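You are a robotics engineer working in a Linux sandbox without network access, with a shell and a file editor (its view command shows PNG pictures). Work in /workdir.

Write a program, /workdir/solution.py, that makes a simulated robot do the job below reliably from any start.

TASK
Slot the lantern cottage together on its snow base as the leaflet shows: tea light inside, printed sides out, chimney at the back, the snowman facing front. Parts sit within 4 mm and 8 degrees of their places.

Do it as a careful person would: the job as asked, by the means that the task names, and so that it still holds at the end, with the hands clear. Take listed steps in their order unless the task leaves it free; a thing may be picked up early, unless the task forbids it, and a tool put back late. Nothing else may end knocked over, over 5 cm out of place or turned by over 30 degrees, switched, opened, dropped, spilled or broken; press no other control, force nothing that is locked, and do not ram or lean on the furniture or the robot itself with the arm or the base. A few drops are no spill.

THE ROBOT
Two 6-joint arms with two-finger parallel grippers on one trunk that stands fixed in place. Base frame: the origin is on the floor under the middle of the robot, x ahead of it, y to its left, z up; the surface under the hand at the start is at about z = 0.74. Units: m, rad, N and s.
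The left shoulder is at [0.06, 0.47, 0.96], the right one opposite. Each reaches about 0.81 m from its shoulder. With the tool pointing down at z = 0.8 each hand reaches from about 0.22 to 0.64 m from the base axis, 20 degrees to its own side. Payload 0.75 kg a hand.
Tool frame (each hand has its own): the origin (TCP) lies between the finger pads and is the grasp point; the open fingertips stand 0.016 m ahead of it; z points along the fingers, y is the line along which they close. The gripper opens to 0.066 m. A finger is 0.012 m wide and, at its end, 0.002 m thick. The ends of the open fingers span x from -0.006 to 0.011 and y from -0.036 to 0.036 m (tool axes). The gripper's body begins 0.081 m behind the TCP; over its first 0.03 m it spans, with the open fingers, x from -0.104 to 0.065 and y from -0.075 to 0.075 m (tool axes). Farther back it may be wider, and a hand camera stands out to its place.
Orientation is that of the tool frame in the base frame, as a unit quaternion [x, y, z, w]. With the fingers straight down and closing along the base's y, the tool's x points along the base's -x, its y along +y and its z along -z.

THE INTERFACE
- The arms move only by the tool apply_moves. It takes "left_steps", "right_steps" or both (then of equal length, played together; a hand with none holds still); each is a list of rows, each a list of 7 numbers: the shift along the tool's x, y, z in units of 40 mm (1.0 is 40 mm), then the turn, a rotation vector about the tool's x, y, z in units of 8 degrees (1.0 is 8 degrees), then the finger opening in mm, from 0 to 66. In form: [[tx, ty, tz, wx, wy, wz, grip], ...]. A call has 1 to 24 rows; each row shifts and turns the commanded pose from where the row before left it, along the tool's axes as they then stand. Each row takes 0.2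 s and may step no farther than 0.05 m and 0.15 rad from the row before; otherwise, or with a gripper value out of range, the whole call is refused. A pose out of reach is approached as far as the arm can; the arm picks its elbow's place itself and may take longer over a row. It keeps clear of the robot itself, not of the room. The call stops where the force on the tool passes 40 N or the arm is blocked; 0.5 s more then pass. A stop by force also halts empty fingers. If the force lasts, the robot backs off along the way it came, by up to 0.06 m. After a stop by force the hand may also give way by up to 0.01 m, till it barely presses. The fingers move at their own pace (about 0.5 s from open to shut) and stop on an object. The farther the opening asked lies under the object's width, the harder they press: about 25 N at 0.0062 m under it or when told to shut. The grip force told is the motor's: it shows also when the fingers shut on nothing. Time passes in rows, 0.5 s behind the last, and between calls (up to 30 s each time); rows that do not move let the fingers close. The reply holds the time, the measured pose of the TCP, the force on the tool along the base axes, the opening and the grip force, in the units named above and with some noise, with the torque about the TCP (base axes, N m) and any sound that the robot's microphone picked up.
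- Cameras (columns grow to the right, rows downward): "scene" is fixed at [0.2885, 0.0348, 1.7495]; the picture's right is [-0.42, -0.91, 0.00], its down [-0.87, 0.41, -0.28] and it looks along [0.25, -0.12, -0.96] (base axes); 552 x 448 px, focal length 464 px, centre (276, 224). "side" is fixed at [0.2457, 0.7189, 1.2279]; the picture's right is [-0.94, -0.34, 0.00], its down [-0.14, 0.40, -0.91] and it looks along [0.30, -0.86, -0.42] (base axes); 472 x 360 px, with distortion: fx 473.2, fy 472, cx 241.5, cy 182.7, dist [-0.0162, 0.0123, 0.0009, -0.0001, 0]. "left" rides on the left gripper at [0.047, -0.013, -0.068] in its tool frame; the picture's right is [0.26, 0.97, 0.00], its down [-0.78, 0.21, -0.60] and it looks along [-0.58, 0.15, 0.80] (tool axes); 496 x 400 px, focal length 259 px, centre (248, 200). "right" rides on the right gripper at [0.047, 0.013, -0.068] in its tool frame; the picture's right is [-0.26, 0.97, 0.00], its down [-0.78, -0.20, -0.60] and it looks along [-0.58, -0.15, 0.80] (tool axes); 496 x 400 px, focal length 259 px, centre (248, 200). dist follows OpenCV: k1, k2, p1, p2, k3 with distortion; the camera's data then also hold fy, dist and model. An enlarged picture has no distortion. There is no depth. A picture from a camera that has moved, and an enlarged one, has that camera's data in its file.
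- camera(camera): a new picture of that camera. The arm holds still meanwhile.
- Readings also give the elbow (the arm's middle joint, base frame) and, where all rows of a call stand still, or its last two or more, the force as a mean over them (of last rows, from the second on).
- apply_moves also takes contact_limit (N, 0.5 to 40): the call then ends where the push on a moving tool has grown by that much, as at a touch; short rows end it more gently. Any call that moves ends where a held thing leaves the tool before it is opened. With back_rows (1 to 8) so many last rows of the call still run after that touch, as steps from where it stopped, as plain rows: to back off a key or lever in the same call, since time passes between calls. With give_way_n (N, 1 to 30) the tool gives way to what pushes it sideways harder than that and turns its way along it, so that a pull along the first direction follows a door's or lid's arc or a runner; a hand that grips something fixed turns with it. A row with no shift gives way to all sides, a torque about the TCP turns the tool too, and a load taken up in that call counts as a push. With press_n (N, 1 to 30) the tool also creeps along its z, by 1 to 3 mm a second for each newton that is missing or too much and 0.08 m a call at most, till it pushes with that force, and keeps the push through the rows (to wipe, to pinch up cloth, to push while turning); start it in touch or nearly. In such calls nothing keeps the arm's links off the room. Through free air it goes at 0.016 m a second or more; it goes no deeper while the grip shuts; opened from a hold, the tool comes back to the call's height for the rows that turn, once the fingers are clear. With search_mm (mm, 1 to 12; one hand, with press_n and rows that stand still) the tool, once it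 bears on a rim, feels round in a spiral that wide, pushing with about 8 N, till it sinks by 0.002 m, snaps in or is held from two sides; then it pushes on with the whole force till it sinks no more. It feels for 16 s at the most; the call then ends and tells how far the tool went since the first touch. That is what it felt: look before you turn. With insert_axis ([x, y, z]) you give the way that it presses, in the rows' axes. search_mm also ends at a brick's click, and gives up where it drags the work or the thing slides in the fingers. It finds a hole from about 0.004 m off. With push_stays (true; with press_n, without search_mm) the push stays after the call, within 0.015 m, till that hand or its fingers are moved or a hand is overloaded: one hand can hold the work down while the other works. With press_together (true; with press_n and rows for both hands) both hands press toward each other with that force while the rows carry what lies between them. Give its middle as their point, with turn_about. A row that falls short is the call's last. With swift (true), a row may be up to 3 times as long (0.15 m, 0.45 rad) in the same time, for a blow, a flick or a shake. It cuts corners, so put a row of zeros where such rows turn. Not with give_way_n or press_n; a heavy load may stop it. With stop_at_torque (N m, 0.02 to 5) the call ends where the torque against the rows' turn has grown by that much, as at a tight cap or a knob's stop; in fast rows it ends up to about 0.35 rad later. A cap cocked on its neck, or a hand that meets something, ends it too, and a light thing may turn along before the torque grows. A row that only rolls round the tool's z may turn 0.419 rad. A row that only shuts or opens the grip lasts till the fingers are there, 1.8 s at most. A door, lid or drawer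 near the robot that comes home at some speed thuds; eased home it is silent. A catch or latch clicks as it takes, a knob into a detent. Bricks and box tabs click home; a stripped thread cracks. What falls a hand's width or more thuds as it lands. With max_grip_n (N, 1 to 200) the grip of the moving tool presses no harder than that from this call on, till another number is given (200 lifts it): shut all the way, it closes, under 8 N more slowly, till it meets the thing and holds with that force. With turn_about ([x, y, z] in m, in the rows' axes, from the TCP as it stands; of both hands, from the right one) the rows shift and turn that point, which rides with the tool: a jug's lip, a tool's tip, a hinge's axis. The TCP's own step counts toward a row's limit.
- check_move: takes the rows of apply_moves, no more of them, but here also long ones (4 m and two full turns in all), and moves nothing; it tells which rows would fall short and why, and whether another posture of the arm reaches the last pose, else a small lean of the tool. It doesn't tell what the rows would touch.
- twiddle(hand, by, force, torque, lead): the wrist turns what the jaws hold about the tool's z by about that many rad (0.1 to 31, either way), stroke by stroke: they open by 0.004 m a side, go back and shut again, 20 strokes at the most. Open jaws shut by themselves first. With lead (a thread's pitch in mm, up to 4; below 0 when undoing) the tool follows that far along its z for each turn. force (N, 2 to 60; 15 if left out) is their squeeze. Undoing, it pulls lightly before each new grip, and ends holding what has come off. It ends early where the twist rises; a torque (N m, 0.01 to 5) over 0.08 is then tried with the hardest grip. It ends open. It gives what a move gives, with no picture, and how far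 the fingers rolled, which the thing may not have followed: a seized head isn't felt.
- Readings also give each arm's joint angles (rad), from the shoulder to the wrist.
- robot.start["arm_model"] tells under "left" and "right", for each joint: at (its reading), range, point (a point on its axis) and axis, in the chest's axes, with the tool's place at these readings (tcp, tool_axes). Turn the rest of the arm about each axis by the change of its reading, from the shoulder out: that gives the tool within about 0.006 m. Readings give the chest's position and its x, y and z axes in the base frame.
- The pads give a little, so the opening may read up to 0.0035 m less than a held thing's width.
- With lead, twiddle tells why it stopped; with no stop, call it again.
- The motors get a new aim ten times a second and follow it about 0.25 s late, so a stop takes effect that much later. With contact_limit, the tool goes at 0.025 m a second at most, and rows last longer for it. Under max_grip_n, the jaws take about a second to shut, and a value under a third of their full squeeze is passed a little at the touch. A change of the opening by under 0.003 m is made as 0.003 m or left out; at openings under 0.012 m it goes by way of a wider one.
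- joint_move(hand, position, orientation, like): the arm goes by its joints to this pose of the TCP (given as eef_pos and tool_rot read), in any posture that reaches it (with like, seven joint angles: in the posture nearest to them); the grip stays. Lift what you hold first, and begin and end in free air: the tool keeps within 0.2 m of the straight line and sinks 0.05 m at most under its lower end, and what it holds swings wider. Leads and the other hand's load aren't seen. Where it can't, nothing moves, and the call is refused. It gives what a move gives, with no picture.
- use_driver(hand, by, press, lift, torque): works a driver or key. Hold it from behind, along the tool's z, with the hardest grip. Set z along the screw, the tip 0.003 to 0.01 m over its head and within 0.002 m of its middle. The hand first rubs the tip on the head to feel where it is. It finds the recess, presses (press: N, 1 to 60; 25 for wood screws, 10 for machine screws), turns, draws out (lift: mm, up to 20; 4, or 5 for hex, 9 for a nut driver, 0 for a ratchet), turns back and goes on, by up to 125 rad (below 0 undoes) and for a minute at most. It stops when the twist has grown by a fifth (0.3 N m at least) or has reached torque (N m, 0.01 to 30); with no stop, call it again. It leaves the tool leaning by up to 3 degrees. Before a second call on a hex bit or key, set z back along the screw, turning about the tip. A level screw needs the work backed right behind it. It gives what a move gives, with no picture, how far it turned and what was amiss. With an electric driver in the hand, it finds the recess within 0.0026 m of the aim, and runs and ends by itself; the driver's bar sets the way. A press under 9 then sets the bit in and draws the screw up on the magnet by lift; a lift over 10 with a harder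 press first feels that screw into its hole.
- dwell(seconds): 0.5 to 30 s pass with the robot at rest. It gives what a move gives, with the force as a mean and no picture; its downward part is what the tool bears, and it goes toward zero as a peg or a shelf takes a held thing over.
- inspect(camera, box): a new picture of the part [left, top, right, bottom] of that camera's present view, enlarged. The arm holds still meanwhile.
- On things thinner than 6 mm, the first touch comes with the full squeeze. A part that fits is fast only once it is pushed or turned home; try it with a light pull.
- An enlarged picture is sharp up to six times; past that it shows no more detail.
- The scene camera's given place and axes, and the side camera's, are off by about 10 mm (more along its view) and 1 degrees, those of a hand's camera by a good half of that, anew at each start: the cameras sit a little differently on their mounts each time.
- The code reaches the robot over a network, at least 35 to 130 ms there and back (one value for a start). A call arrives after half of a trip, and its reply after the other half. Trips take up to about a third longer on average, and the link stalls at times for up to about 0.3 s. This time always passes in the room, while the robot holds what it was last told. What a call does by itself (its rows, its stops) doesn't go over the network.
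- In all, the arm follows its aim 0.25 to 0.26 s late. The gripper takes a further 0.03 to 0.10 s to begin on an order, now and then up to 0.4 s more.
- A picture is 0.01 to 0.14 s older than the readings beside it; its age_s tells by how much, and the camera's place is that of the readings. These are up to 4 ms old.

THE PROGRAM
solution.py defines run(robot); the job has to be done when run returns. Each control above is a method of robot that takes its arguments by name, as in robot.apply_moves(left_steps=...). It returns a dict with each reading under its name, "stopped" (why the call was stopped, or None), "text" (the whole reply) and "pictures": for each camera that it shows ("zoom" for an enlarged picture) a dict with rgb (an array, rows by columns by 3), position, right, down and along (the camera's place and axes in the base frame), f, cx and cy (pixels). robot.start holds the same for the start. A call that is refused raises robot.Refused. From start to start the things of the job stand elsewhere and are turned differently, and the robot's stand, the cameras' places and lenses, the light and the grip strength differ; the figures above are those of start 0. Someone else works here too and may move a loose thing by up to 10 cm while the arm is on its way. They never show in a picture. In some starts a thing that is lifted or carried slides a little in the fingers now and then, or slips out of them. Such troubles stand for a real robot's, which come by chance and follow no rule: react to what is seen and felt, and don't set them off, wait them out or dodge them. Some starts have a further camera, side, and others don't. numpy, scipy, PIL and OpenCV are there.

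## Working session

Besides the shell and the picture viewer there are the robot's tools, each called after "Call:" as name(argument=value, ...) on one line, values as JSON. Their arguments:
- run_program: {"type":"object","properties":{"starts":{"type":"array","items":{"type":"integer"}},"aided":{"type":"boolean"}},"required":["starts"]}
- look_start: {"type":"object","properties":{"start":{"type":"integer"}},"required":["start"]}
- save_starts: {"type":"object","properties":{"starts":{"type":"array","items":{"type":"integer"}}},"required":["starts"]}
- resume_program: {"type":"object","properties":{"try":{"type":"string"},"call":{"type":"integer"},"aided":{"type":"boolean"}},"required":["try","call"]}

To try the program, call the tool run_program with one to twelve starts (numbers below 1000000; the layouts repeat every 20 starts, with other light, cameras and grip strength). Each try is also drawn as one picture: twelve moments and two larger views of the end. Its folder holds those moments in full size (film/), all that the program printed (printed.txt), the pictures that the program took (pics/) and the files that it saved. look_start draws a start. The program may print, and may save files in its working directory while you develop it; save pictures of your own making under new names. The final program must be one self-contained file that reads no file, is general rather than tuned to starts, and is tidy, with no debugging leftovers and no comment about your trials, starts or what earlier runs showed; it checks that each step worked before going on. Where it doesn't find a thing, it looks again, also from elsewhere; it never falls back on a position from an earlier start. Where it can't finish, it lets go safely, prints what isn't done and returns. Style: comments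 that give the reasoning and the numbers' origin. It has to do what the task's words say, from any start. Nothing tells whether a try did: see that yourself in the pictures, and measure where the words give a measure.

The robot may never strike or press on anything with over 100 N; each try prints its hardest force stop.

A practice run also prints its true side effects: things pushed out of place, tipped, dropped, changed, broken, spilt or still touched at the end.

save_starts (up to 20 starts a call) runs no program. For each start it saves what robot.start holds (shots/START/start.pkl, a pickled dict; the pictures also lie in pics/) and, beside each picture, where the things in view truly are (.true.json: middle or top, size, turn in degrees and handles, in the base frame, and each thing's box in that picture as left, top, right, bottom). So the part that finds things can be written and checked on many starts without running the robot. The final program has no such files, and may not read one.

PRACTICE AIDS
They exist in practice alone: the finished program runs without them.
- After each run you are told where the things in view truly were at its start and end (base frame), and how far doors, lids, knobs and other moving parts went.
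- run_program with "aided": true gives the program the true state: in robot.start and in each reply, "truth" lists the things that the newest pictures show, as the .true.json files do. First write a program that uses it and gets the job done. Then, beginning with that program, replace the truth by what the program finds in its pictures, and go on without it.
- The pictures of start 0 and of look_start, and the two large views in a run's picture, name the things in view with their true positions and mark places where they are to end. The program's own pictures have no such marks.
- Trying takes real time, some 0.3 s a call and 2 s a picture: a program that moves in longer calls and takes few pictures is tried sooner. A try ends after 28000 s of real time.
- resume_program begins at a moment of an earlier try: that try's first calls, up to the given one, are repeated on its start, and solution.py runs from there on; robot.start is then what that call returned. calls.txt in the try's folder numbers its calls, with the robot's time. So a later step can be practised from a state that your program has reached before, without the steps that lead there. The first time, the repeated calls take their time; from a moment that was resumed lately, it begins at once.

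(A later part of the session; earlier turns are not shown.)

View /tmp/a.png

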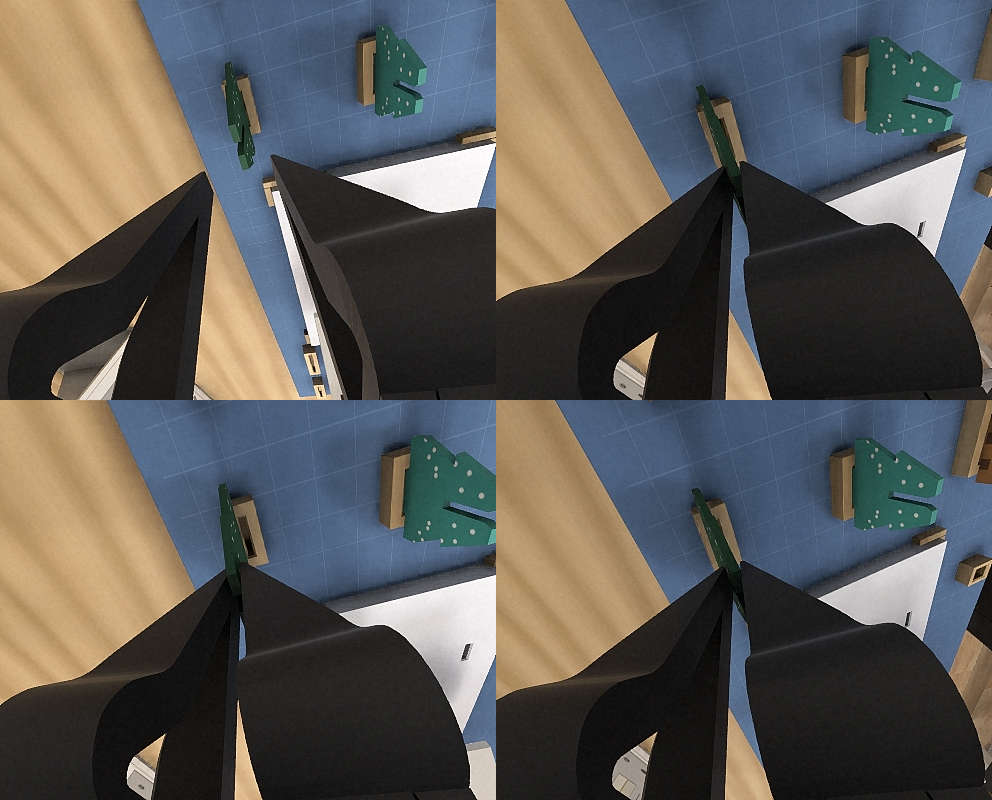

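```bash
cd /workdir; cat dev/p8*.py
```

```text
# ---------------------------------------------------------------------------------------------
# Handling the parts.
# ---------------------------------------------------------------------------------------------

MARGIN = 17.0  # kept from everything on the way: the readings' errors and the arm's lag
APPROACH = 45.0  # behind a grip, for the look before it
HOVER = 3.0  # over a slot's mouth for the last look
# After two stalls on a rim the aim is moved about, in steps that the slots' 1 mm chamfers bridge.
OFFSETS = ((0, 0), (0, 0), (0, 1.3), (0, -1.3), (1, 0), (-1, 0), (0, 2.6), (0, -2.6))
FRONT, SIDE = (0, 30, -30, 60, -60, 90, -90), (100, 90, 75, 55, 30)  # a camera's turns toward its arm's side


class Hands:
    """What either hand can do. A step that doesn't work raises Trouble."""

    def __init__(self, scene):
        self.scene, self.rig = scene, scene.rig

    def held(self, arm):
        return [part for part in self.scene.parts.values() if part.parent is arm.hand]

    def route(self, arm, joints, goal, hull, tree, margin):
        """A way that rises as far as the things on it demand, swings over and comes down to the goal, or None."""
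        reckoner = self.rig.reckoner
        here = reckoner.hand_at(arm, joints)
        leeway = max(arm.trespass(here) + 2, 0)  # a hand that was pushed into a margin has to get out again

        def clear(posture):
            pose = reckoner.hand_at(arm, posture)
            return (headroom(pose, hull) > margin + 5 and room(tree, pose, hull, margin + 1) > margin
                    and arm.trespass(pose) < leeway)

        rises = range(0, 260, 15)
        starts = {up: reckoner.joints_for(arm, shift(z=up) @ here, joints) for up in rises}
        ends = {up: arm.posture(shift(z=up) @ goal) for up in rises}
        starts, ends = ({up: posture for up, posture in own.items() if posture is not None and clear(posture)}
                        for own in (starts, ends))
        shares = np.linspace(0, 1, 33)[1:-1][np.argsort(np.arange(1, 32) % 4 > 0, kind="stable")]  # coarse ones first
        for up, down in sorted(itertools.product(starts, ends), key=lambda pair: sum(pair) + 0.2 * max(pair)):
            if all(clear(starts[up] + (ends[down] - starts[up]) * share) for share in shares):
                path = arm.line(shift(z=up) @ here, start=joints) if up else [joints]
                path += arm.swing(path[-1], ends[down])[1:]
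                return path + (arm.line(goal, start=path[-1])[1:] if down else [])
        return None

    def travel(self, arm, goal):
        """Brings a hand to a pose, with the gripper and its load clear of everything."""
        held = self.held(arm)
        tree, hull = self.scene.obstacles(held), self.scene.hull(arm, max(arm.opening, arm.grip), held)
        for margin in (MARGIN, 0.6 * MARGIN):
            path = self.route(arm, arm.joints, goal, hull, tree, margin)
            if path:
                return arm.follow(path)
        raise Trouble(f"there is no clear way for the {arm.side} arm")

    def park(self, arm):
        """Out to its own side, where it hides nothing and the other arm has room."""
        spot = inverse(self.rig.reckoner.board) @ pointing_down(300, arm.link.shoulder[1] * 0.95, BOARD_Z + 230, 0)
        if np.linalg.norm(gap_between(arm.hand.pose, spot)[:3]) > 40:
            self.travel(arm, spot)

    def make_way(self, arm, goal):
        """Parks the other arm if this one is to work near it."""
        other = self.rig.arms[1 - arm.index]
        if (other.hand.pose[1, 3] - goal[1, 3]) * np.sign(other.link.shoulder[1]) < 270:
            self.park(other)

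    def vantage(self, arm, point, height, tilt, yaws):
        """A pose from which the camera sees a point clear of the fingers, 15 degrees off the tool's axis."""
        for above, yaw in itertools.product((height, height - 30, height - 60), yaws):
            pose = shift(*point) @ turn(Z_AXIS, yaw) @ turn(Y_AXIS, -tilt) @ pointing_down(0, 0, above, 0)
            pose = pose @ shift(0.28 * (above + 68) - 47)  # the camera sits at 47 and -68 mm in the tool's frame
            if arm.posture(pose) is not None:
                return pose
        return None

    def view(self, point, height, arms, tilt=0, yaws=FRONT):
        """Brings the nearer camera over a point of the board. Returns its arm, or None if out of reach."""
        world = apply(self.rig.reckoner.board, point)
        for arm in arms or sorted(self.rig.arms, key=lambda arm: np.linalg.norm(arm.link.shoulder - world)):
            pose = self.vantage(arm, point, height, tilt, np.multiply(yaws, -np.sign(arm.link.shoulder[1])))
            if pose is not None:
                self.make_way(arm, pose)
                arm.grip = 0 if self.held(arm) else 66
                self.travel(arm, pose)
                return arm
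        return None

    def find(self, part):
        """Looks for a part, first where it was last known to be, also from the side, and then ever farther off."""
        small = part.radius < 15
        last = np.minimum(apply(part.pose, part.middle), (np.inf, np.inf, 45))  # it may have been lost in mid-air
        grid = [np.array([x, y, 0.0]) for x in (-150, -20, 90) for y in np.linspace(-300, 300, 5 if small else 3)]
        grid.sort(key=lambda spot: np.linalg.norm(spot - last))
        near = [(last, 240, 0, FRONT), (last, 200, 24, SIDE), (last, 200, 24, FRONT)]
        first = part.searches % 3  # if it has to be sought again, then from another side
        views = near[first:] + near[:first] + [(spot, 250, *way) for way in ((0, FRONT), (15, SIDE)) for spot in grid]
        part.known, part.searches, aimed = False, part.searches + 1, False
        while views:
            spot, height, tilt, yaws = views.pop(0)
            arm = self.view(spot, height, None, tilt, yaws)
            if arm is None:
                continue
            picture = self.scene.look(arm, (), spot, 2.3 if small else 1)
            if self.scene.search(picture, arm, part):
                if aimed or picture.inside(picture.project(apply(part.pose, part.corners)), -5).all():
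                    return
                views.insert(0, (apply(part.pose, part.middle), 240, 0, FRONT))  # the border cuts it off: aim at it
                part.known, aimed = False, True
        raise Hopeless(f"the {part.name} is nowhere to be seen")

    def choose(self, arm, part, targets, lift):
        """The grip and the target that the arm reaches with the most room around the gripper, or None."""
        tree, wrist = self.scene.obstacles([part]), arm.wrist.shape.points()
        hulls = self.scene.hull(arm, part.opening), self.scene.hull(arm, part.release)

        def rating(pose, hull, rise, least):
            """Room in mm, less a toll for a twisted or leaning wrist. None if the hand can't be there."""
            fingers = min(room(tree, pose, hull, 12), 12 if headroom(pose, hull) > 0 else -1)
            body = min(room(tree, pose, wrist), headroom(pose, wrist))
            if fingers < least or body < 7:
                return None
            postures = [arm.posture(way) for way in (pose, shift(z=rise) @ pose, pose @ shift(z=-APPROACH * least))]
            if any(joints is None for joints in postures):
                return None
            roll, forearm = postures[0][5], postures[0][3]
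            strain = 0.01 * (abs(roll) + abs(roll - arm.joints[5])) + 0.04 * abs(forearm) + 25 * (1 + pose[2, 2])
            return fingers + min(body, 15) + 0.2 * body - strain

        def arrival(pose):
            """The rating at a target. The camera has to face the board there, to steer by it."""
            sight, eye = (pose @ arm.camera.pose)[:3, 2:].T
            facing = sight[2] < -0.15 and on_board(eye - sight * eye[2] / sight[2], 90)
            return rating(pose, hulls[1], lift, 0) if facing else None

        if part.parent is not None:  # it is in a hand already
            grip = inverse(part.pose)
            ratings = [arrival(target @ grip) for target in targets]
            options = [(value, k) for k, value in enumerate(ratings) if value is not None and part.parent is arm.hand]
            return (grip, targets[max(options)[1]]) if options else None
        options = []
        for grip in part.grips:
            first = rating(part.world() @ grip, hulls[0], 60, 1) if (part.world() @ grip)[2, 2] < -0.75 else None
            if first is not None:
                for target in targets:
                    last = arrival(target @ grip)
                    if last is not None:
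                        failures = sum(grip is vain for vain in part.vain)
                        options.append((first + last - 30 * failures, len(options), grip, target))
        for _, _, grip, target in sorted(options, reverse=True)[:8]:
            load = np.r_[self.scene.hull(arm, part.width), apply(inverse(grip), part.shape.points())]
            if self.route(arm, arm.posture(part.world() @ grip), shift(z=lift) @ target @ grip, load, tree, MARGIN):
                return grip, target
        return None

    def grasp(self, arm, part, grip):
        """Comes over a part, looks how it stands by now, and shuts the fingers on it."""
        self.make_way(arm, part.world())
        arm.grip = part.opening
        part.vain.append(grip)
        self.travel(arm, part.world() @ grip @ shift(z=-APPROACH))
        spread = part.spread + (part.freedom(1.5, 2) if part.loose else 0)
        if self.scene.sight(self.scene.look(arm, [part]), arm, part, spread) != "seen":
            raise Lost(f"the {part.name} isn't where it was")
        part.vain.pop()
        goal = part.world() @ grip
        arm.follow(arm.line(goal, 10))
        miss = gap_between(arm.hand.pose, goal)
        if np.abs(miss[:2]).max() > 1.8 or abs(miss[2]) > 2.5:
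            arm.settle(np.zeros(3), goal[:3, 3], 1.4, 3)
        # At the pads' first touch a plate can catch in its slot's side. It then twists the hand by a degree
        # or more, where a free one stays under half of that. Let go again, it may drop back into line.
        before = arm.hand.pose
        for again in range(4):
            if again:
                arm.set_grip(part.opening)
            arm.set_grip(0)
            if part.loose or abs(gap_between(before, arm.hand.pose)[5]) < 0.7:
                break
        part.attach(arm.hand)
        # The pads square it up and centre it; it keeps what they leave free.
        part.pose = part.gripped = to_pose(to_six(part.pose @ grip) * [1, 0, 1, 0, 1, 0]) @ inverse(grip)
        part.placed = False

    def draw_out(self, arm, part, start):
        """Lifts a part that has just been gripped, and sees how it sits in the fingers. False if it seems to stick.

        A plate that is wedged in its slot takes the board along. That load drags the hand off its
        way or shows as a force (in free air these stay under 7 mm and 7 N), or the picture tells.
        """
        goal = shift(z=30) @ start
        path = arm.line(goal, 8)
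        try:
            arm.strive(path)
            if not part.loose and (np.linalg.norm(gap_between(goal, arm.hand.pose)[:3]) > 9 or arm.load > 14):
                return False
            arm.learn_sag(path)
            self.check_hold(arm, part, fresh=True)
        except Trouble as trouble:
            if part.loose or isinstance(trouble, Lost):
                raise
            return False
        return True

    def take(self, arm, part, grip):
        """Has a hand hold a part clear of its rack or of the board. If it sticks, it is lowered and given up."""
        if part.parent is not None:
            return self.check_hold(arm, part, fresh=True)
        if len(part.vain) > 9:
            raise Hopeless(f"the {part.name} can't be picked up")
        self.grasp(arm, part, grip)
        start, stood = arm.hand.pose, part.world()
        for _ in range(2):
            if self.draw_out(arm, part, start):
                return
            with suppress(Stopped):
                arm.strive(arm.line(shift(z=RACK_DEPTH + HOVER) @ start, 4))
            if self.lower(arm, np.zeros(3), start[2, 3], TAB / 2):
                part.attach(None)
                part.pose = stood
                part.vain.append(grip)
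                self.rig.reckoner.doubt_board(8, 2)
                raise Trouble(f"the {part.name} sticks in its slot")
            part.knocked = True  # it has come down on the rim, so it was out after all
        self.back_off(arm)
        self.check_hold(arm, part, fresh=True)

    def free(self, arm):
        """Takes a hand up and off whatever it is at.

        Fingers that have only just shut open again; a held part is given up only if the hand stays
        jammed with it. A stop by force halts the fingers too, so it can take several goes.
        """
        opening = arm.grip or min(arm.opening + 14, 66)
        for go in range(7):
            for part in self.held(arm) if go > 1 else ():
                part.attach(None)
                part.known = False
            try:
                if not self.held(arm) and arm.opening < opening - 3:
                    arm.set_grip(opening, max_grip_n=1)  # this takes the squeeze off even if they are halted
                if not self.held(arm):
                    arm.set_grip(opening, max_grip_n=200)
                arm.relax()
                if arm.hand.pose[2, 3] < 140:  # any higher, it is over the finished cottage
                    self.back_off(arm)
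                return
            except Trouble as trouble:
                print(trouble)
                if not isinstance(trouble, Stopped):
                    return

    def withdraw(self):
        """Frees the hands after a trouble, the lower first: while it is jammed, no move of the other gets through."""
        for arm in sorted(self.rig.arms, key=lambda arm: arm.hand.pose[2, 3]):
            self.free(arm)
        if self.rig.stops > 15:
            raise Hopeless("the arms keep running into things")

    def recover(self, part, lost):
        """After a trouble with a part: frees the hands, and sees whether it is still held."""
        self.withdraw()
        for arm in self.rig.arms:
            if part.parent is arm.hand:
                try:
                    self.check_hold(arm, part, fresh=True)
                    lost = False
                except Lost:
                    arm.set_grip(66)
                    part.attach(None)
                    lost = True
        part.known = part.known and not lost

    def check_hold(self, arm, part, point=None, fresh=False):
        """Measures the held part, with a close look at a point if one is given.

        It may slide and turn between the pads; across them it stays as first seen.
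        """
        carry, pads = adjoint(inverse(part.pose)), shift(z=FINGERTIP / 2)
        sigmas = [1.5, 0.3, 2, 0.4, 1.5, 0.5] if fresh else [1.5, 0.15, 2, 0.2, 2 + 2 * part.knocked, 0.2]
        slips = [np.eye(4), shift(*arm.hand.pose[2, :3] * -6)]
        slips += [pads @ turn(Y_AXIS, angle) @ inverse(pads) for angle in (5, -5) if part.knocked]
        picture = self.scene.look(arm, [part], point, 1 if point is None else part.zoom)
        found, expected = self.scene.measure(picture, arm, part, [slip @ part.pose for slip in slips],
                                             carry @ np.diag(np.square(sigmas)) @ carry.T)
        part.knocked = False
        if not part.loose:  # it can slide down, but a rise is the fit's error beyond the 1.5 mm of the grip's own
            rise = apply(inverse(part.gripped) @ part.pose, part.lead)[2] - part.lead[2]
            part.pose = part.pose @ shift(z=min(1.5 - rise, 0))
        # The opening tells of a wide part; a plate is no thicker than the pads give.
        if not (abs(arm.opening - part.width + 1.5) < 3.5 if part.width > 6 else found > min(0.35 * expected, 14)):
            raise Lost(f"the {part.name} isn't in the hand")

    def let_go(self, arm, part):
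        """Opens the fingers, first easing the push on a part that bears on something, and backs off."""
        if not part.drop:
            arm.relax()
        arm.set_grip(part.release)
        part.attach(None)
        self.back_off(arm)

    def back_off(self, arm):
        arm.follow(arm.line(shift(z=50) @ arm.hand.pose, 14))

    def lower(self, arm, point, floor, reach):
        """Sinks the hand until a point of it is at the floor or stalls. True if within reach of the floor."""
        def left():
            return apply(arm.hand.pose, point)[2] - floor

        owed = 0.0  # commanded but not gone, which presses with about 1.5 N a mm
        while left() > 1 and owed < (3 if left() < reach else 6):
            before = left()
            step = min(before + 1.5, 9 if owed < 3 else 3)
            with suppress(Stopped):  # that is a stall like any other
                arm.sink(point, step)
            owed = max(owed + step - (before - left()), 0)
        return left() < reach

    def ease_in(self, arm, point, gate, floor):
        """Sinks a point of the hand through a gate with hardly a push. False if it stalls on the rim."""
        def depth():
            return gate - apply(arm.hand.pose, point)[2]

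        arm.dip(point, 3.2 - depth())
        for short_of in (-0.8, -0.8, 2.6):  # the shoulder may stick at first; on the rim it gets one push only
            if depth() < short_of:
                arm.dip(point, 2.2)
        if 1.7 < depth() < gate - floor - 1.5:  # a chamfer lets it go 1.3 mm in vain
            arm.sink(point, gate - floor - depth())
        return depth() > 2.6

    def feel_depth(self, arm, part, beside):
        """Touches down beside a slot, to feel how deep the held plate sits in the fingers."""
        point = apply(part.pose, part.lead)
        arm.settle(point, beside + (HOVER + 3) * Z_AXIS, 1.5, 2)
        self.lower(arm, point, beside[2] - TAB, 0)
        felt = shift(z=beside[2] - apply(arm.hand.pose, point)[2]) @ part.world()
        part.pose = part.gripped = inverse(arm.hand.pose) @ felt

    def seat(self, arm, part, place, gates):
        """Lowers the held part through the gates until it sits at the place, and lets go."""
        def above(height):
            return shift(z=height) @ place.world() @ inverse(part.pose)

        def check_support():
            if isinstance(place.parent, Part) and not self.scene.check(arm, place.parent, covered=True):
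                raise Trouble(f"the {place.parent.name} has left its place")

        def lift(height):
            rise = height + HOVER + 4 - apply(part.world(), part.lead)[2]
            if part.drop:
                arm.dip(apply(part.pose, part.lead), -rise - 2)
            else:
                arm.strive(arm.line(shift(z=rise) @ arm.hand.pose, 4))

        self.make_way(arm, place.world())
        wall = "wall" in part.name
        entry = max(gates[0], GABLE[1][1] * wall)  # a wall must first pass the gables
        self.travel(arm, above(entry + 13))
        self.check_hold(arm, part)
        check_support()
        path = arm.line(above(entry + HOVER + 3), 6)
        if entry > gates[0]:
            path += arm.line(above(gates[0] + HOVER + 3), 8, path[-1])[1:]
        arm.follow(path)
        for gate, stop in zip(gates, [gate + HOVER + 3 for gate in gates[1:]] + [part.drop]):
            for attempt, offset in enumerate(OFFSETS):
                for _ in range(3):  # the hand turns with the part if that has turned in the fingers
                    mouth = apply(place.world(), part.lead + gate * Z_AXIS)
                    # The look takes in the part's near corner, too.
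                    self.check_hold(arm, part, mouth + (arm.camera.world()[:3, 3] - mouth) * [0.3, 0.3, 0])
                    if abs(to_six(inverse(place.world()) @ part.world())[3]) < 2.5:
                        break
                    arm.follow(arm.line(above(gate + HOVER + 3), 4))
                point, way = apply(part.pose, part.lead), gate - stop
                arm.settle(point, apply(place.world(), part.lead + (*offset, gate + HOVER)), 0.6 if part.drop else 0.8)
                # A plate that stalls on the rim may read as 4 mm deep, so it has to get 6 mm in.
                if (self.ease_in(arm, point, mouth[2], mouth[2] - way) if part.drop
                        else self.lower(arm, point, mouth[2] - way, max(min(way - 6, way / 2), 2.5))):
                    break
                part.knocked = True
                lift(mouth[2])
                if attempt % 3 == 0 and gate <= RACK_DEPTH and not part.loose:  # a wall keeps between the gables
                    self.feel_depth(arm, part, apply(place.world(), part.lead + (5 if wall else -5, 0, gate)))
                    lift(mouth[2])
                check_support()
            else:
                raise Trouble(f"the {part.name} doesn't go in")
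        self.stand(arm, part, place.world())

    def stand(self, arm, part, target):
        """Lets go of a part that sits at the target; a plate that isn't as it should lean is tipped so first."""
        target = target @ turn(Y_AXIS, -part.slant)
        if not part.loose and abs(to_six(inverse(target) @ part.world())[4]) > 1.2:
            lifted = shift(z=part.world()[2, 3] - target[2, 3] + 0.5)
            arm.strive(arm.line(lifted @ target @ inverse(part.pose), 3))
        self.let_go(arm, part)
        part.pose, part.spread = target, np.diag(np.square(SLOTTED))

    def set_down(self, arm, part, target):
        """Puts the held part down on a free place of the board."""
        self.make_way(arm, target)
        self.travel(arm, shift(z=20) @ target @ inverse(part.pose))
        self.check_hold(arm, part)
        arm.follow(arm.line(shift(z=5) @ target @ inverse(part.pose), 6))
        self.lower(arm, np.zeros(3), arm.hand.pose[2, 3] - headroom(part.world(), part.corners), 3)
        self.let_go(arm, part)
        part.known = False  # it is to be seen afresh how it came to rest

    def rack_grip(self, arm, move):
        """Where this hand holds the board while it slides: at one of the racks, clear of the parts."""
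        options, hull = [], self.scene.hull(arm, 30)
        everything = self.scene.obstacles([self.scene.board])
        for name, (x, y, width) in RACKS.items():
            if y * arm.link.shoulder[1] < 0:
                continue
            part = self.scene.parts[name]
            others = everything if part.placed else self.scene.obstacles([self.scene.board, part])
            for yaw, lean in itertools.product((90, -90), (0, 12, 24)):
                tips = shift(x, y + np.sign(y) * width / 4 * (lean > 0), 4) @ turn(X_AXIS, -lean * np.sign(y))
                grip = tips @ pointing_down(0, 0, FINGERTIP, yaw)
                postures = [arm.posture(place @ grip @ shift(z=-back))
                            for place in (np.eye(4), move) for back in (0, 90)]
                if all(joints is not None for joints in postures):
                    space = min(room(others, grip, hull), room(everything, grip, arm.wrist.shape.points()), 18)
                    # Racks far apart steer best, and near the board's middle line they twist it least.
                    liking = abs(y) / 40 - abs(x + 20) / 50 - lean / 8 - abs(postures[0][5]) / 100
                    if space > 4:
                        options.append((space + liking, len(options), grip))
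        if not options:
            raise Trouble(f"the {arm.side} hand reaches no rack to slide the board by")
        return max(options)[2]

    def slide(self, goal):
        """Slides the board to a pose in the base frame, with a rack in each hand."""
        reckoner, arms = self.rig.reckoner, self.rig.arms
        if any(self.held(arm) for arm in arms):
            raise Trouble("a hand isn't free to slide the board")
        grips = {arm: self.rack_grip(arm, inverse(reckoner.board) @ goal) for arm in arms}
        for arm in sorted(arms, key=lambda arm: abs(arm.hand.pose[1, 3])):  # the one over the middle first
            arm.grip = 32
            self.travel(arm, grips[arm] @ shift(z=-75))
            self.scene.look(arm)
        self.rig.together({arm: arm.line(grips[arm] @ shift(z=-12), 14) for arm in arms})
        self.rig.together({arm: arm.line(grips[arm], 4) for arm in arms})
        self.rig.set_grips(0)
        holds = {arm: arm.hand.pose.copy() for arm in arms}

        def moved():
            """How the board has moved, as the fingertips tell."""
            (a, b), (c, d) = ([apply(pose, [0, 0, FINGERTIP - 5]) for pose in poses]
                              for poses in (holds.values(), [arm.hand.pose for arm in arms]))
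            rot = turn(Z_AXIS, wrap(heading(d - c) - heading(b - a)))
            return shift(*((c + d) / 2 - apply(rot, (a + b) / 2))[:2]) @ rot

        # The soft joints trail their aims under the board's drag, so each leg leads by what the last lacked.
        whole = gap_between(np.eye(4), inverse(reckoner.board) @ goal) * [1, 1, 0, 0, 0, 1]
        legs = int(np.linalg.norm(whole[:2]) / 80) + 1
        leads = {arm: arm.sag.copy() for arm in arms}
        paths = {arm: [arm.joints] for arm in arms}
        try:
            for leg in range(legs + 2):
                shares = np.linspace(min(leg / legs, 1), min((leg + 1) / legs, 1), 8 if leg < legs else 4)[1:]
                rows = {}
                for arm in arms:
                    path = paths[arm] = paths[arm][-1:]
                    for share in shares:
                        path.append(reckoner.joints_for(arm, to_pose(whole * share) @ holds[arm], path[-1]))
                        if path[-1] is None:
                            raise Trouble(f"the {arm.side} arm can't follow the board")
                    lag = arm.lag()
                    rows[arm] = arm.rows_to([arm.link.forward(joints + lag + (leads[arm] - lag) * min(k / 3, 1))[0]
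                                             for k, joints in enumerate(path) if k])
                self.rig.play(rows)
                for arm in arms:
                    leads[arm] = arm.sag + np.clip(leads[arm] - arm.sag + 0.6 * (paths[arm][-1] - arm.joints), -6, 6)
                if leg >= legs - 1 and np.abs(to_six(moved()) - whole).max() < 6:
                    break
        finally:
            self.rig.play({arm: arm.rows_to([arm.link.forward(arm.joints + arm.sag)[0]] * 2) for arm in arms})
            reckoner.board = reckoner.board @ moved()
            reckoner.doubt_board(4, 0.7)
            self.rig.set_grips(32)
            self.rig.together({arm: arm.line(arm.hand.pose @ shift(z=-85), 16) for arm in arms})
        for arm in arms:
            self.scene.look(arm)
```

```bash
cd /workdir; cat dev/p6*.py
```

```text
# ---------------------------------------------------------------------------------------------
# Where the hands truly are. The readings are off by some millimetres and degrees, smoothly with
# the posture, so a Kalman filter learns an error for each joint along with the board's pose.
# ---------------------------------------------------------------------------------------------

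def adjoint(pose):
    """Carries a small shift and turn from a pose's own axes into those it is given in."""
    rot, out = pose[:3, :3], np.zeros((6, 6))
    out[:3, :3] = out[3:, 3:] = rot
    out[:3, 3:] = np.cross(pose[:3, 3], rot.T).T * DEG
    return out


class Reckoner:
    """The state: the board's pose, then for each arm six joint errors and the tool's offset."""

    def __init__(self, board):
        self.board = board
        self.errors, self.offsets = [np.zeros(6), np.zeros(6)], [np.eye(4), np.eye(4)]
        self.seen_at = [None, None]
        # In mm and degrees: the fixed cameras are off by about 10 mm and 1 degree, the fingertips by 2 to 6 degrees.
        self.cov = np.diag(np.square([15, 15, 8, 0.4, 0.4, 2] + [1, 1, 1.5, 2, 2, 2, 2, 2, 2, 1, 1, 1] * 2))

    def hand_at(self, arm, joints):
        """The hand's pose on the board when the joints read so."""
        return inverse(self.board) @ arm.link.forward(joints + self.errors[arm.index])[0] @ self.offsets[arm.index]

    def joints_for(self, arm, pose, near):
        """What the joints must read for the hand to have this pose on the board, or None."""
        errors = self.errors[arm.index]
        joints = arm.link.solve(self.board @ pose @ inverse(self.offsets[arm.index]), near + errors)
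        return None if joints is None else joints - errors

    def expect(self, arm):
        """How the hand's pose depends on the state, the state's spread here, and the pose's spread."""
        first, last = 6 + 12 * arm.index, self.seen_at[arm.index]
        cov = self.cov.copy()
        if last is not None:  # the errors change by about a hundredth of the joints' travel
            drift = min(0.008 * np.linalg.norm(arm.joints - last), 0.5) * np.array([0.3, 0.5, 0.7, 1, 1, 1])
            cov[first:first + 6, first:first + 6] += np.diag(drift ** 2)
        tool, slopes = arm.link.forward(arm.joints)
        rows = np.zeros((6, len(cov)))
        rows[:, :6] = -adjoint(inverse(arm.hand.pose))
        rows[:, first:first + 6] = np.kron(np.eye(2), tool[:3, :3].T) @ slopes
        rows[:, first + 6:first + 12] = np.eye(6)
        return rows, cov, rows @ cov @ rows.T + np.diag(np.square([0.4, 0.4, 0.4, 0.1, 0.1, 0.1]))

    def learn(self, arm, expectation, change, spread):
        """Takes over what a fit found: a change of the hand's pose, and the spread that is left."""
        rows, cov, before = expectation
        gain = cov @ rows.T @ np.linalg.inv(before)
        step = (gain @ change).reshape(-1, 6)
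        self.cov = cov - gain @ (before - spread) @ gain.T
        self.board = self.board @ to_pose(step[0])
        for k in (0, 1):
            self.errors[k] = self.errors[k] + step[1 + 2 * k]
            self.offsets[k] = self.offsets[k] @ to_pose(step[2 + 2 * k])
        self.seen_at[arm.index] = arm.joints.copy()

    def doubt_board(self, mm, degrees):
        """The board may have moved by about this much."""
        self.cov[:6, :6] += np.diag(np.square([mm, mm, 0, 0, 0, degrees]))


# ---------------------------------------------------------------------------------------------
# Moving. Friction lets each joint rest anywhere in a band around its aim, so the aim is set
# ahead by half that band in the direction in which the joint is to go.
# ---------------------------------------------------------------------------------------------

FRICTION = np.array([0.16, 0.75, 0.25, 0.12, 0.15, 0.2])  # half the band, degrees, from the readings
STRETCH = 592.0  # shoulder to wrist: 606 mm with a straight elbow, less a margin for the errors
WRIST = (0.0, 0.0, -200.0)  # where the last three axes meet, in the tool's frame
TRUNK_FRONT, TRUNK_TOP = 175.0, 990.0  # base frame: what check_move allows, and 15 mm more
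LEAN_BACK = -32.0  # of the shoulder joint: any more, and the elbow sweeps round behind the arm and into the wall
WALL_SIDE = 578.0  # the room's wall is 600 mm to the right of where the base is found; less a margin


class Trouble(Exception):
    """Something didn't work; the step may be tried afresh."""


class Lost(Trouble):
    """A part isn't where it was believed to be."""


class Stopped(Trouble):
    """The robot has cut a move short."""


class Hopeless(Exception):
    """Trying again would be of no use."""


def read_pose(readings, side):
    rot = Rotation.from_quat(readings[side + "_tool_rot"]).as_matrix()
    return frame(rot, 1000 * np.array(readings[side + "_eef_pos"]))


def camera_pose(data):
    return squared_up(frame(np.c_[data["right"], data["down"], data["along"]], 1000 * np.array(data["position"])))


def eased(gap, pace):
    """Shares of a way, one for each row of at most pace (mm) and 7.8 degrees.

    They start and end slowly, so that the joints don't overshoot.
    """
    least = max(np.linalg.norm(gap[:3]) / pace, np.linalg.norm(gap[3:]) / 7.8)
    middles = np.arange(max(2, np.ceil(min(1.6 * least, least + 3)))) + 0.5
    speeds = np.minimum(np.minimum(middles, middles[::-1]), 3)
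    return np.r_[0, np.cumsum(speeds)] / speeds.sum()


class Arm:
    """One arm. Its hand's pose is on the board; its aim and its reading are in the base frame."""

    def __init__(self, rig, side):
        start = rig.robot.start
        self.rig, self.side, self.index = rig, side, ("left", "right").index(side)
        chest = squared_up(frame(np.array(start["chest axes"]).T, 1000 * np.array(start["chest position"])))
        self.link = Linkage(start["arm_model"][side], chest)
        self.aim = read_pose(start, side)  # the commanded pose, from which the next row starts
        self.sag = np.array([0, -0.5, 0, 0, 0, 0])  # the middle of the friction band; it is learnt
        self.ways = None  # in which direction each joint goes along the latest path
        self.grip = 66.0
        self.hand = Node(name=side + " hand")
        self.camera = Node(inverse(self.aim) @ camera_pose(start["pictures"][side]), self.hand)
        self.tips = [Node(parent=self.hand, shape=finger_shape(s, FINGER[:2]), sharp=False) for s in (1, -1)]
        self.roots, self.screens = ([Node(parent=tip, shape=finger_shape(s, sections), sharp=False)
                                     for s, tip in zip((1, -1), self.tips)] for sections in (FINGER[1:], SCREEN))
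        self.wrist = Node(parent=self.hand, shape=wrist_shape(), sharp=False)
        self.update(start)

    def update(self, readings):
        self.reading = read_pose(readings, self.side)
        # The joints are told to 0.1 degrees; the tool's pose, told to 0.1 mm, refines them.
        coarse = np.array(readings[self.side + "_joint angles"])[self.link.used] / DEG
        tool, slopes = self.link.forward(coarse)
        weights = np.array([0.4, 0.4, 0.4, 0.5, 0.5, 0.5])
        self.joints = coarse + np.linalg.lstsq(np.r_[slopes * weights[:, None], np.eye(6)], np.r_[
            gap_between(tool, self.reading) * weights, np.zeros(6)], rcond=None)[0]
        self.opening = 1000 * readings[self.side + "_opening"]
        self.load = -readings[self.side + "_contact_force"][2]
        for sign, tip in zip((1, -1), self.tips):
            tip.pose = shift(y=sign * self.opening / 2)
        self.hand.pose = self.rig.reckoner.hand_at(self, self.joints)

    def trespass(self, pose):
        """How far the wrist would be inside the margin of the room's wall, or of the trunk, which halts it."""
        x, y, z = apply(self.rig.reckoner.board @ pose, np.r_[self.wrist.shape.points(), [WRIST]]).T
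        return max(np.minimum(TRUNK_FRONT - x, TRUNK_TOP - z).max(), self.rig.home[1, 3] - WALL_SIDE - y.min())

    def posture(self, pose):
        """The joints for a pose on the board with the elbow up and the wrist unflipped, or None."""
        world = self.rig.reckoner.board @ pose
        reach = apply(world, WRIST) - self.link.shoulder
        if not 200 < np.linalg.norm(reach) < STRETCH or self.trespass(pose) > 0:
            return None
        guess = np.array([heading(reach) * self.link.axes[0, 2], 25, 75, 0, 80, 0])
        guess[5] = min(range(-150, 151, 60), key=lambda roll: np.linalg.norm(
            gap_between(self.link.forward(np.r_[guess[:5], roll])[0], world)[3:]))
        joints = self.rig.reckoner.joints_for(self, pose, guess)
        if joints is None:
            return None
        joints[5] = wrap(joints[5])
        low, high = self.link.limits.T
        sound = joints[1] > LEAN_BACK and joints[4] > 20
        return joints if sound and (joints > low + 5).all() and (joints < high - 5).all() else None

    def line(self, goal, pace=20, start=None):
        """The joints along a straight way to a pose on the board."""
        path = [self.joints if start is None else start]
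        begin = self.rig.reckoner.hand_at(self, path[0])
        gap = gap_between(begin, goal)
        for share in eased(gap, pace)[1:]:
            path.append(self.rig.reckoner.joints_for(self, moved_by(begin, gap * share), path[-1]))
            if path[-1] is None:
                raise Trouble(f"the {self.side} arm can't reach")
        return path

    def swing(self, start, end):
        """The joints along an even way between two postures, well within the 50 mm that a row may go."""
        poses = [self.link.forward(start + (end - start) * s)[0] for s in np.linspace(0, 1, 9)]
        longest = np.max([np.abs(gap_between(a, b)) for a, b in zip(poses, poses[1:])], 0)
        return [start + (end - start) * s for s in eased(8 * longest, 38)]

    def aims_along(self, path):
        """The poses to command for a path. The first only takes up the friction."""
        ways = np.diff(path, axis=0)
        self.ways = np.sign(ways) * (np.abs(ways).sum(0) > 0.03)
        leads = self.sag + FRICTION * np.r_[self.ways[:1], self.ways]
        return [self.link.forward(joints + lead)[0] for joints, lead in zip(path, leads)]

    def rows_to(self, aims):
        """The rows that lead the commanded pose through the aims."""
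        rows = []
        for aim in aims:
            gap = gap_between(self.aim, aim)
            parts = int(max(np.linalg.norm(gap[:3]) / 48, np.linalg.norm(gap[3:]) / 8.3)) + 1
            for _ in range(parts):
                after = moved_by(self.aim, gap / parts)
                rows.append([*(to_six(inverse(self.aim) @ after) / [40, 40, 40, 8, 8, 8]).tolist(), self.grip])
                self.aim = after
        return rows

    def lag(self):
        """How far each joint trails its aim."""
        aimed = self.link.solve(self.aim, self.joints)
        return self.sag if aimed is None else aimed - self.joints

    def learn_sag(self, path):
        """After a path through free air, the joints' lag tells where their friction bands lie."""
        lag, ways = self.lag(), self.ways[-1]
        moved = (self.joints - path[max(len(path) - 6, 0)]) * ways > 0.15
        self.sag = np.where(moved, 0.4 * self.sag + 0.6 * (lag - FRICTION * ways), self.sag)
        self.sag = np.clip(self.sag, lag - FRICTION, lag + FRICTION)

    def follow(self, path):
        self.rig.together({self: path})

    def strive(self, path):
        """Follows a path on which something may hold the hand back."""
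        self.rig.play({self: self.rows_to(self.aims_along(path))})

    def aim_at(self, postures):
        """Commands these joint angles as they are, a row for each."""
        self.rig.play({self: self.rows_to([self.link.forward(joints)[0] for joints in postures])})

    def set_grip(self, opening, **options):
        self.grip = float(opening)
        self.rig.play({self: self.rows_to([self.aim] * 2)}, **options)

    def nudged(self, joints, point, place):
        """The joints that bring a point of the hand to a place nearby, with three joints alone.

        Joints that stay put add no friction errors. Shoulder, elbow and forearm follow small
        steps best; where the forearm has too short a lever, the arm's first joint stands in.
        """
        joints = joints.copy()
        for _ in range(2):
            spots = [apply(self.rig.reckoner.hand_at(self, joints + step), point)
                     for step in np.r_[np.zeros((1, 6)), 0.1 * np.eye(6)]]
            slopes = (np.array(spots[1:]) - spots[0]).T / 0.1
            used = [1, 2, 3] if np.linalg.svd(slopes[:, 1:4])[1][-1] > 1.8 else [0, 1, 2]  # mm a degree
            joints[used] += np.linalg.solve(slopes[:, used], place - spots[0])
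        return joints

    def settle(self, point, place, slack, tries=6):
        """Brings a point of the hand down to a place, within about slack sideways.

        Friction makes like strokes miss alike, so the stroke is repeated and trimmed by the mean miss.
        The joints take a run-up each time, or a small trim would be lost in their friction.
        """
        rest, target = self.nudged(self.joints, point, place), np.array(place, float)
        run_up = self.nudged(rest, point, target + 7 * Z_AXIS) - rest
        run_up = np.copysign(np.maximum(np.abs(run_up), [0, 0, 0.3, 0.7, 0, 0]), run_up)
        lead = FRICTION * np.sign(run_up) * (np.abs(run_up) > 0.01)
        target[2] += 1.5  # the soft joints let it sag, and it mustn't touch yet
        for stroke in range(tries):
            end = self.nudged(rest, point, target) + self.sag
            self.aim_at([end + offset for offset in (run_up + lead, run_up + lead, 0.4 * run_up - lead, -lead)])
            miss = place - apply(self.hand.pose, point)
            if np.abs(miss[:2]).max() < slack + 0.1 * stroke and abs(miss[2]) < 1.8:
                return True
            target += np.clip(miss, -3.5, 3.5) * max(1 / (stroke + 1), 0.45)
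            target[2] = max(target[2], place[2] - 3.5)  # if it stays higher still, it bears on something
        return False

    def sink(self, point, depth):
        """Carries on downward from the commanded pose, so that the joints keep their lag."""
        spot, lag = apply(self.hand.pose, point), self.lag()
        self.aim_at([self.nudged(self.joints, point, spot - share * depth * Z_AXIS) + lag
                     for share in np.linspace(0, 1, int(depth / 3.1) + 2)[1:]])

    def dip(self, point, depth):
        """Goes down, or up, by the shoulder alone. The other joints stay put, so a point keeps its line."""
        step, lag = np.eye(6)[1], self.lag().copy()
        rate = (apply(self.rig.reckoner.hand_at(self, self.joints + step), point) - apply(self.hand.pose, point))[2]
        way = np.sign(-depth / rate)
        lag[1] = self.sag[1] + way * max(way * (lag[1] - self.sag[1]), FRICTION[1])
        self.aim_at([self.joints + lag - share * depth / rate * step
                     for share in np.linspace(0, 1, int(abs(depth) / 2.5) + 2)[1:]])

    def relax(self):
        """Takes the push off whatever the hand holds or touches."""
        self.aim_at([self.joints + self.sag] * 2)


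class Rig:
    """The robot's calls, with the arms' state kept up to date."""

    def __init__(self, robot, board):
        self.robot, self.reckoner = robot, Reckoner(board)
        self.home = board  # where the board lay at first
        self.stops = 0
        self.arms = self.left, self.right = Arm(self, "left"), Arm(self, "right")

    def together(self, paths):
        """Moves each arm along its path of joint angles through free air, and checks that it arrived."""
        self.play({arm: arm.rows_to(arm.aims_along(path)) for arm, path in paths.items()})
        for arm, path in paths.items():
            if np.linalg.norm((arm.link.forward(path[-1])[0] - arm.reading)[:3, 3]) > 16:  # sag explains 10 mm
                raise Trouble(f"the {arm.side} hand didn't get there")
            arm.learn_sag(path)

    def set_grips(self, opening):
        for arm in self.arms:
            arm.grip = float(opening)
        self.play({arm: arm.rows_to([arm.aim] * 3) for arm in self.arms})

    def play(self, rows, **options):
        """Sends each arm's rows; the one with fewer holds still at its end."""
        longest = max(len(own) for own in rows.values())
        steps = {arm.side + "_steps": own + [[0.0] * 6 + [arm.grip]] * (longest - len(own))
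                 for arm, own in rows.items()}
        calls = -(-longest // 24)  # a call takes 24 rows at most
        for chunk in np.array_split(np.arange(longest), calls):
            try:
                reply = self.robot.apply_moves(
                    **{key: own[chunk[0]:chunk[-1] + 1] for key, own in steps.items()}, **options)
            except self.robot.Refused as refusal:
                stopped = f"refused: {refusal}"
            else:
                stopped = reply["stopped"]
                for arm in self.arms:
                    arm.update(reply)
            if stopped:
                for arm in rows:
                    arm.aim = arm.reading
                self.stops += 1
                self.reckoner.doubt_board(8, 2)  # such a force is enough to shift it
                raise Stopped(f"the move was stopped: {stopped}")
```

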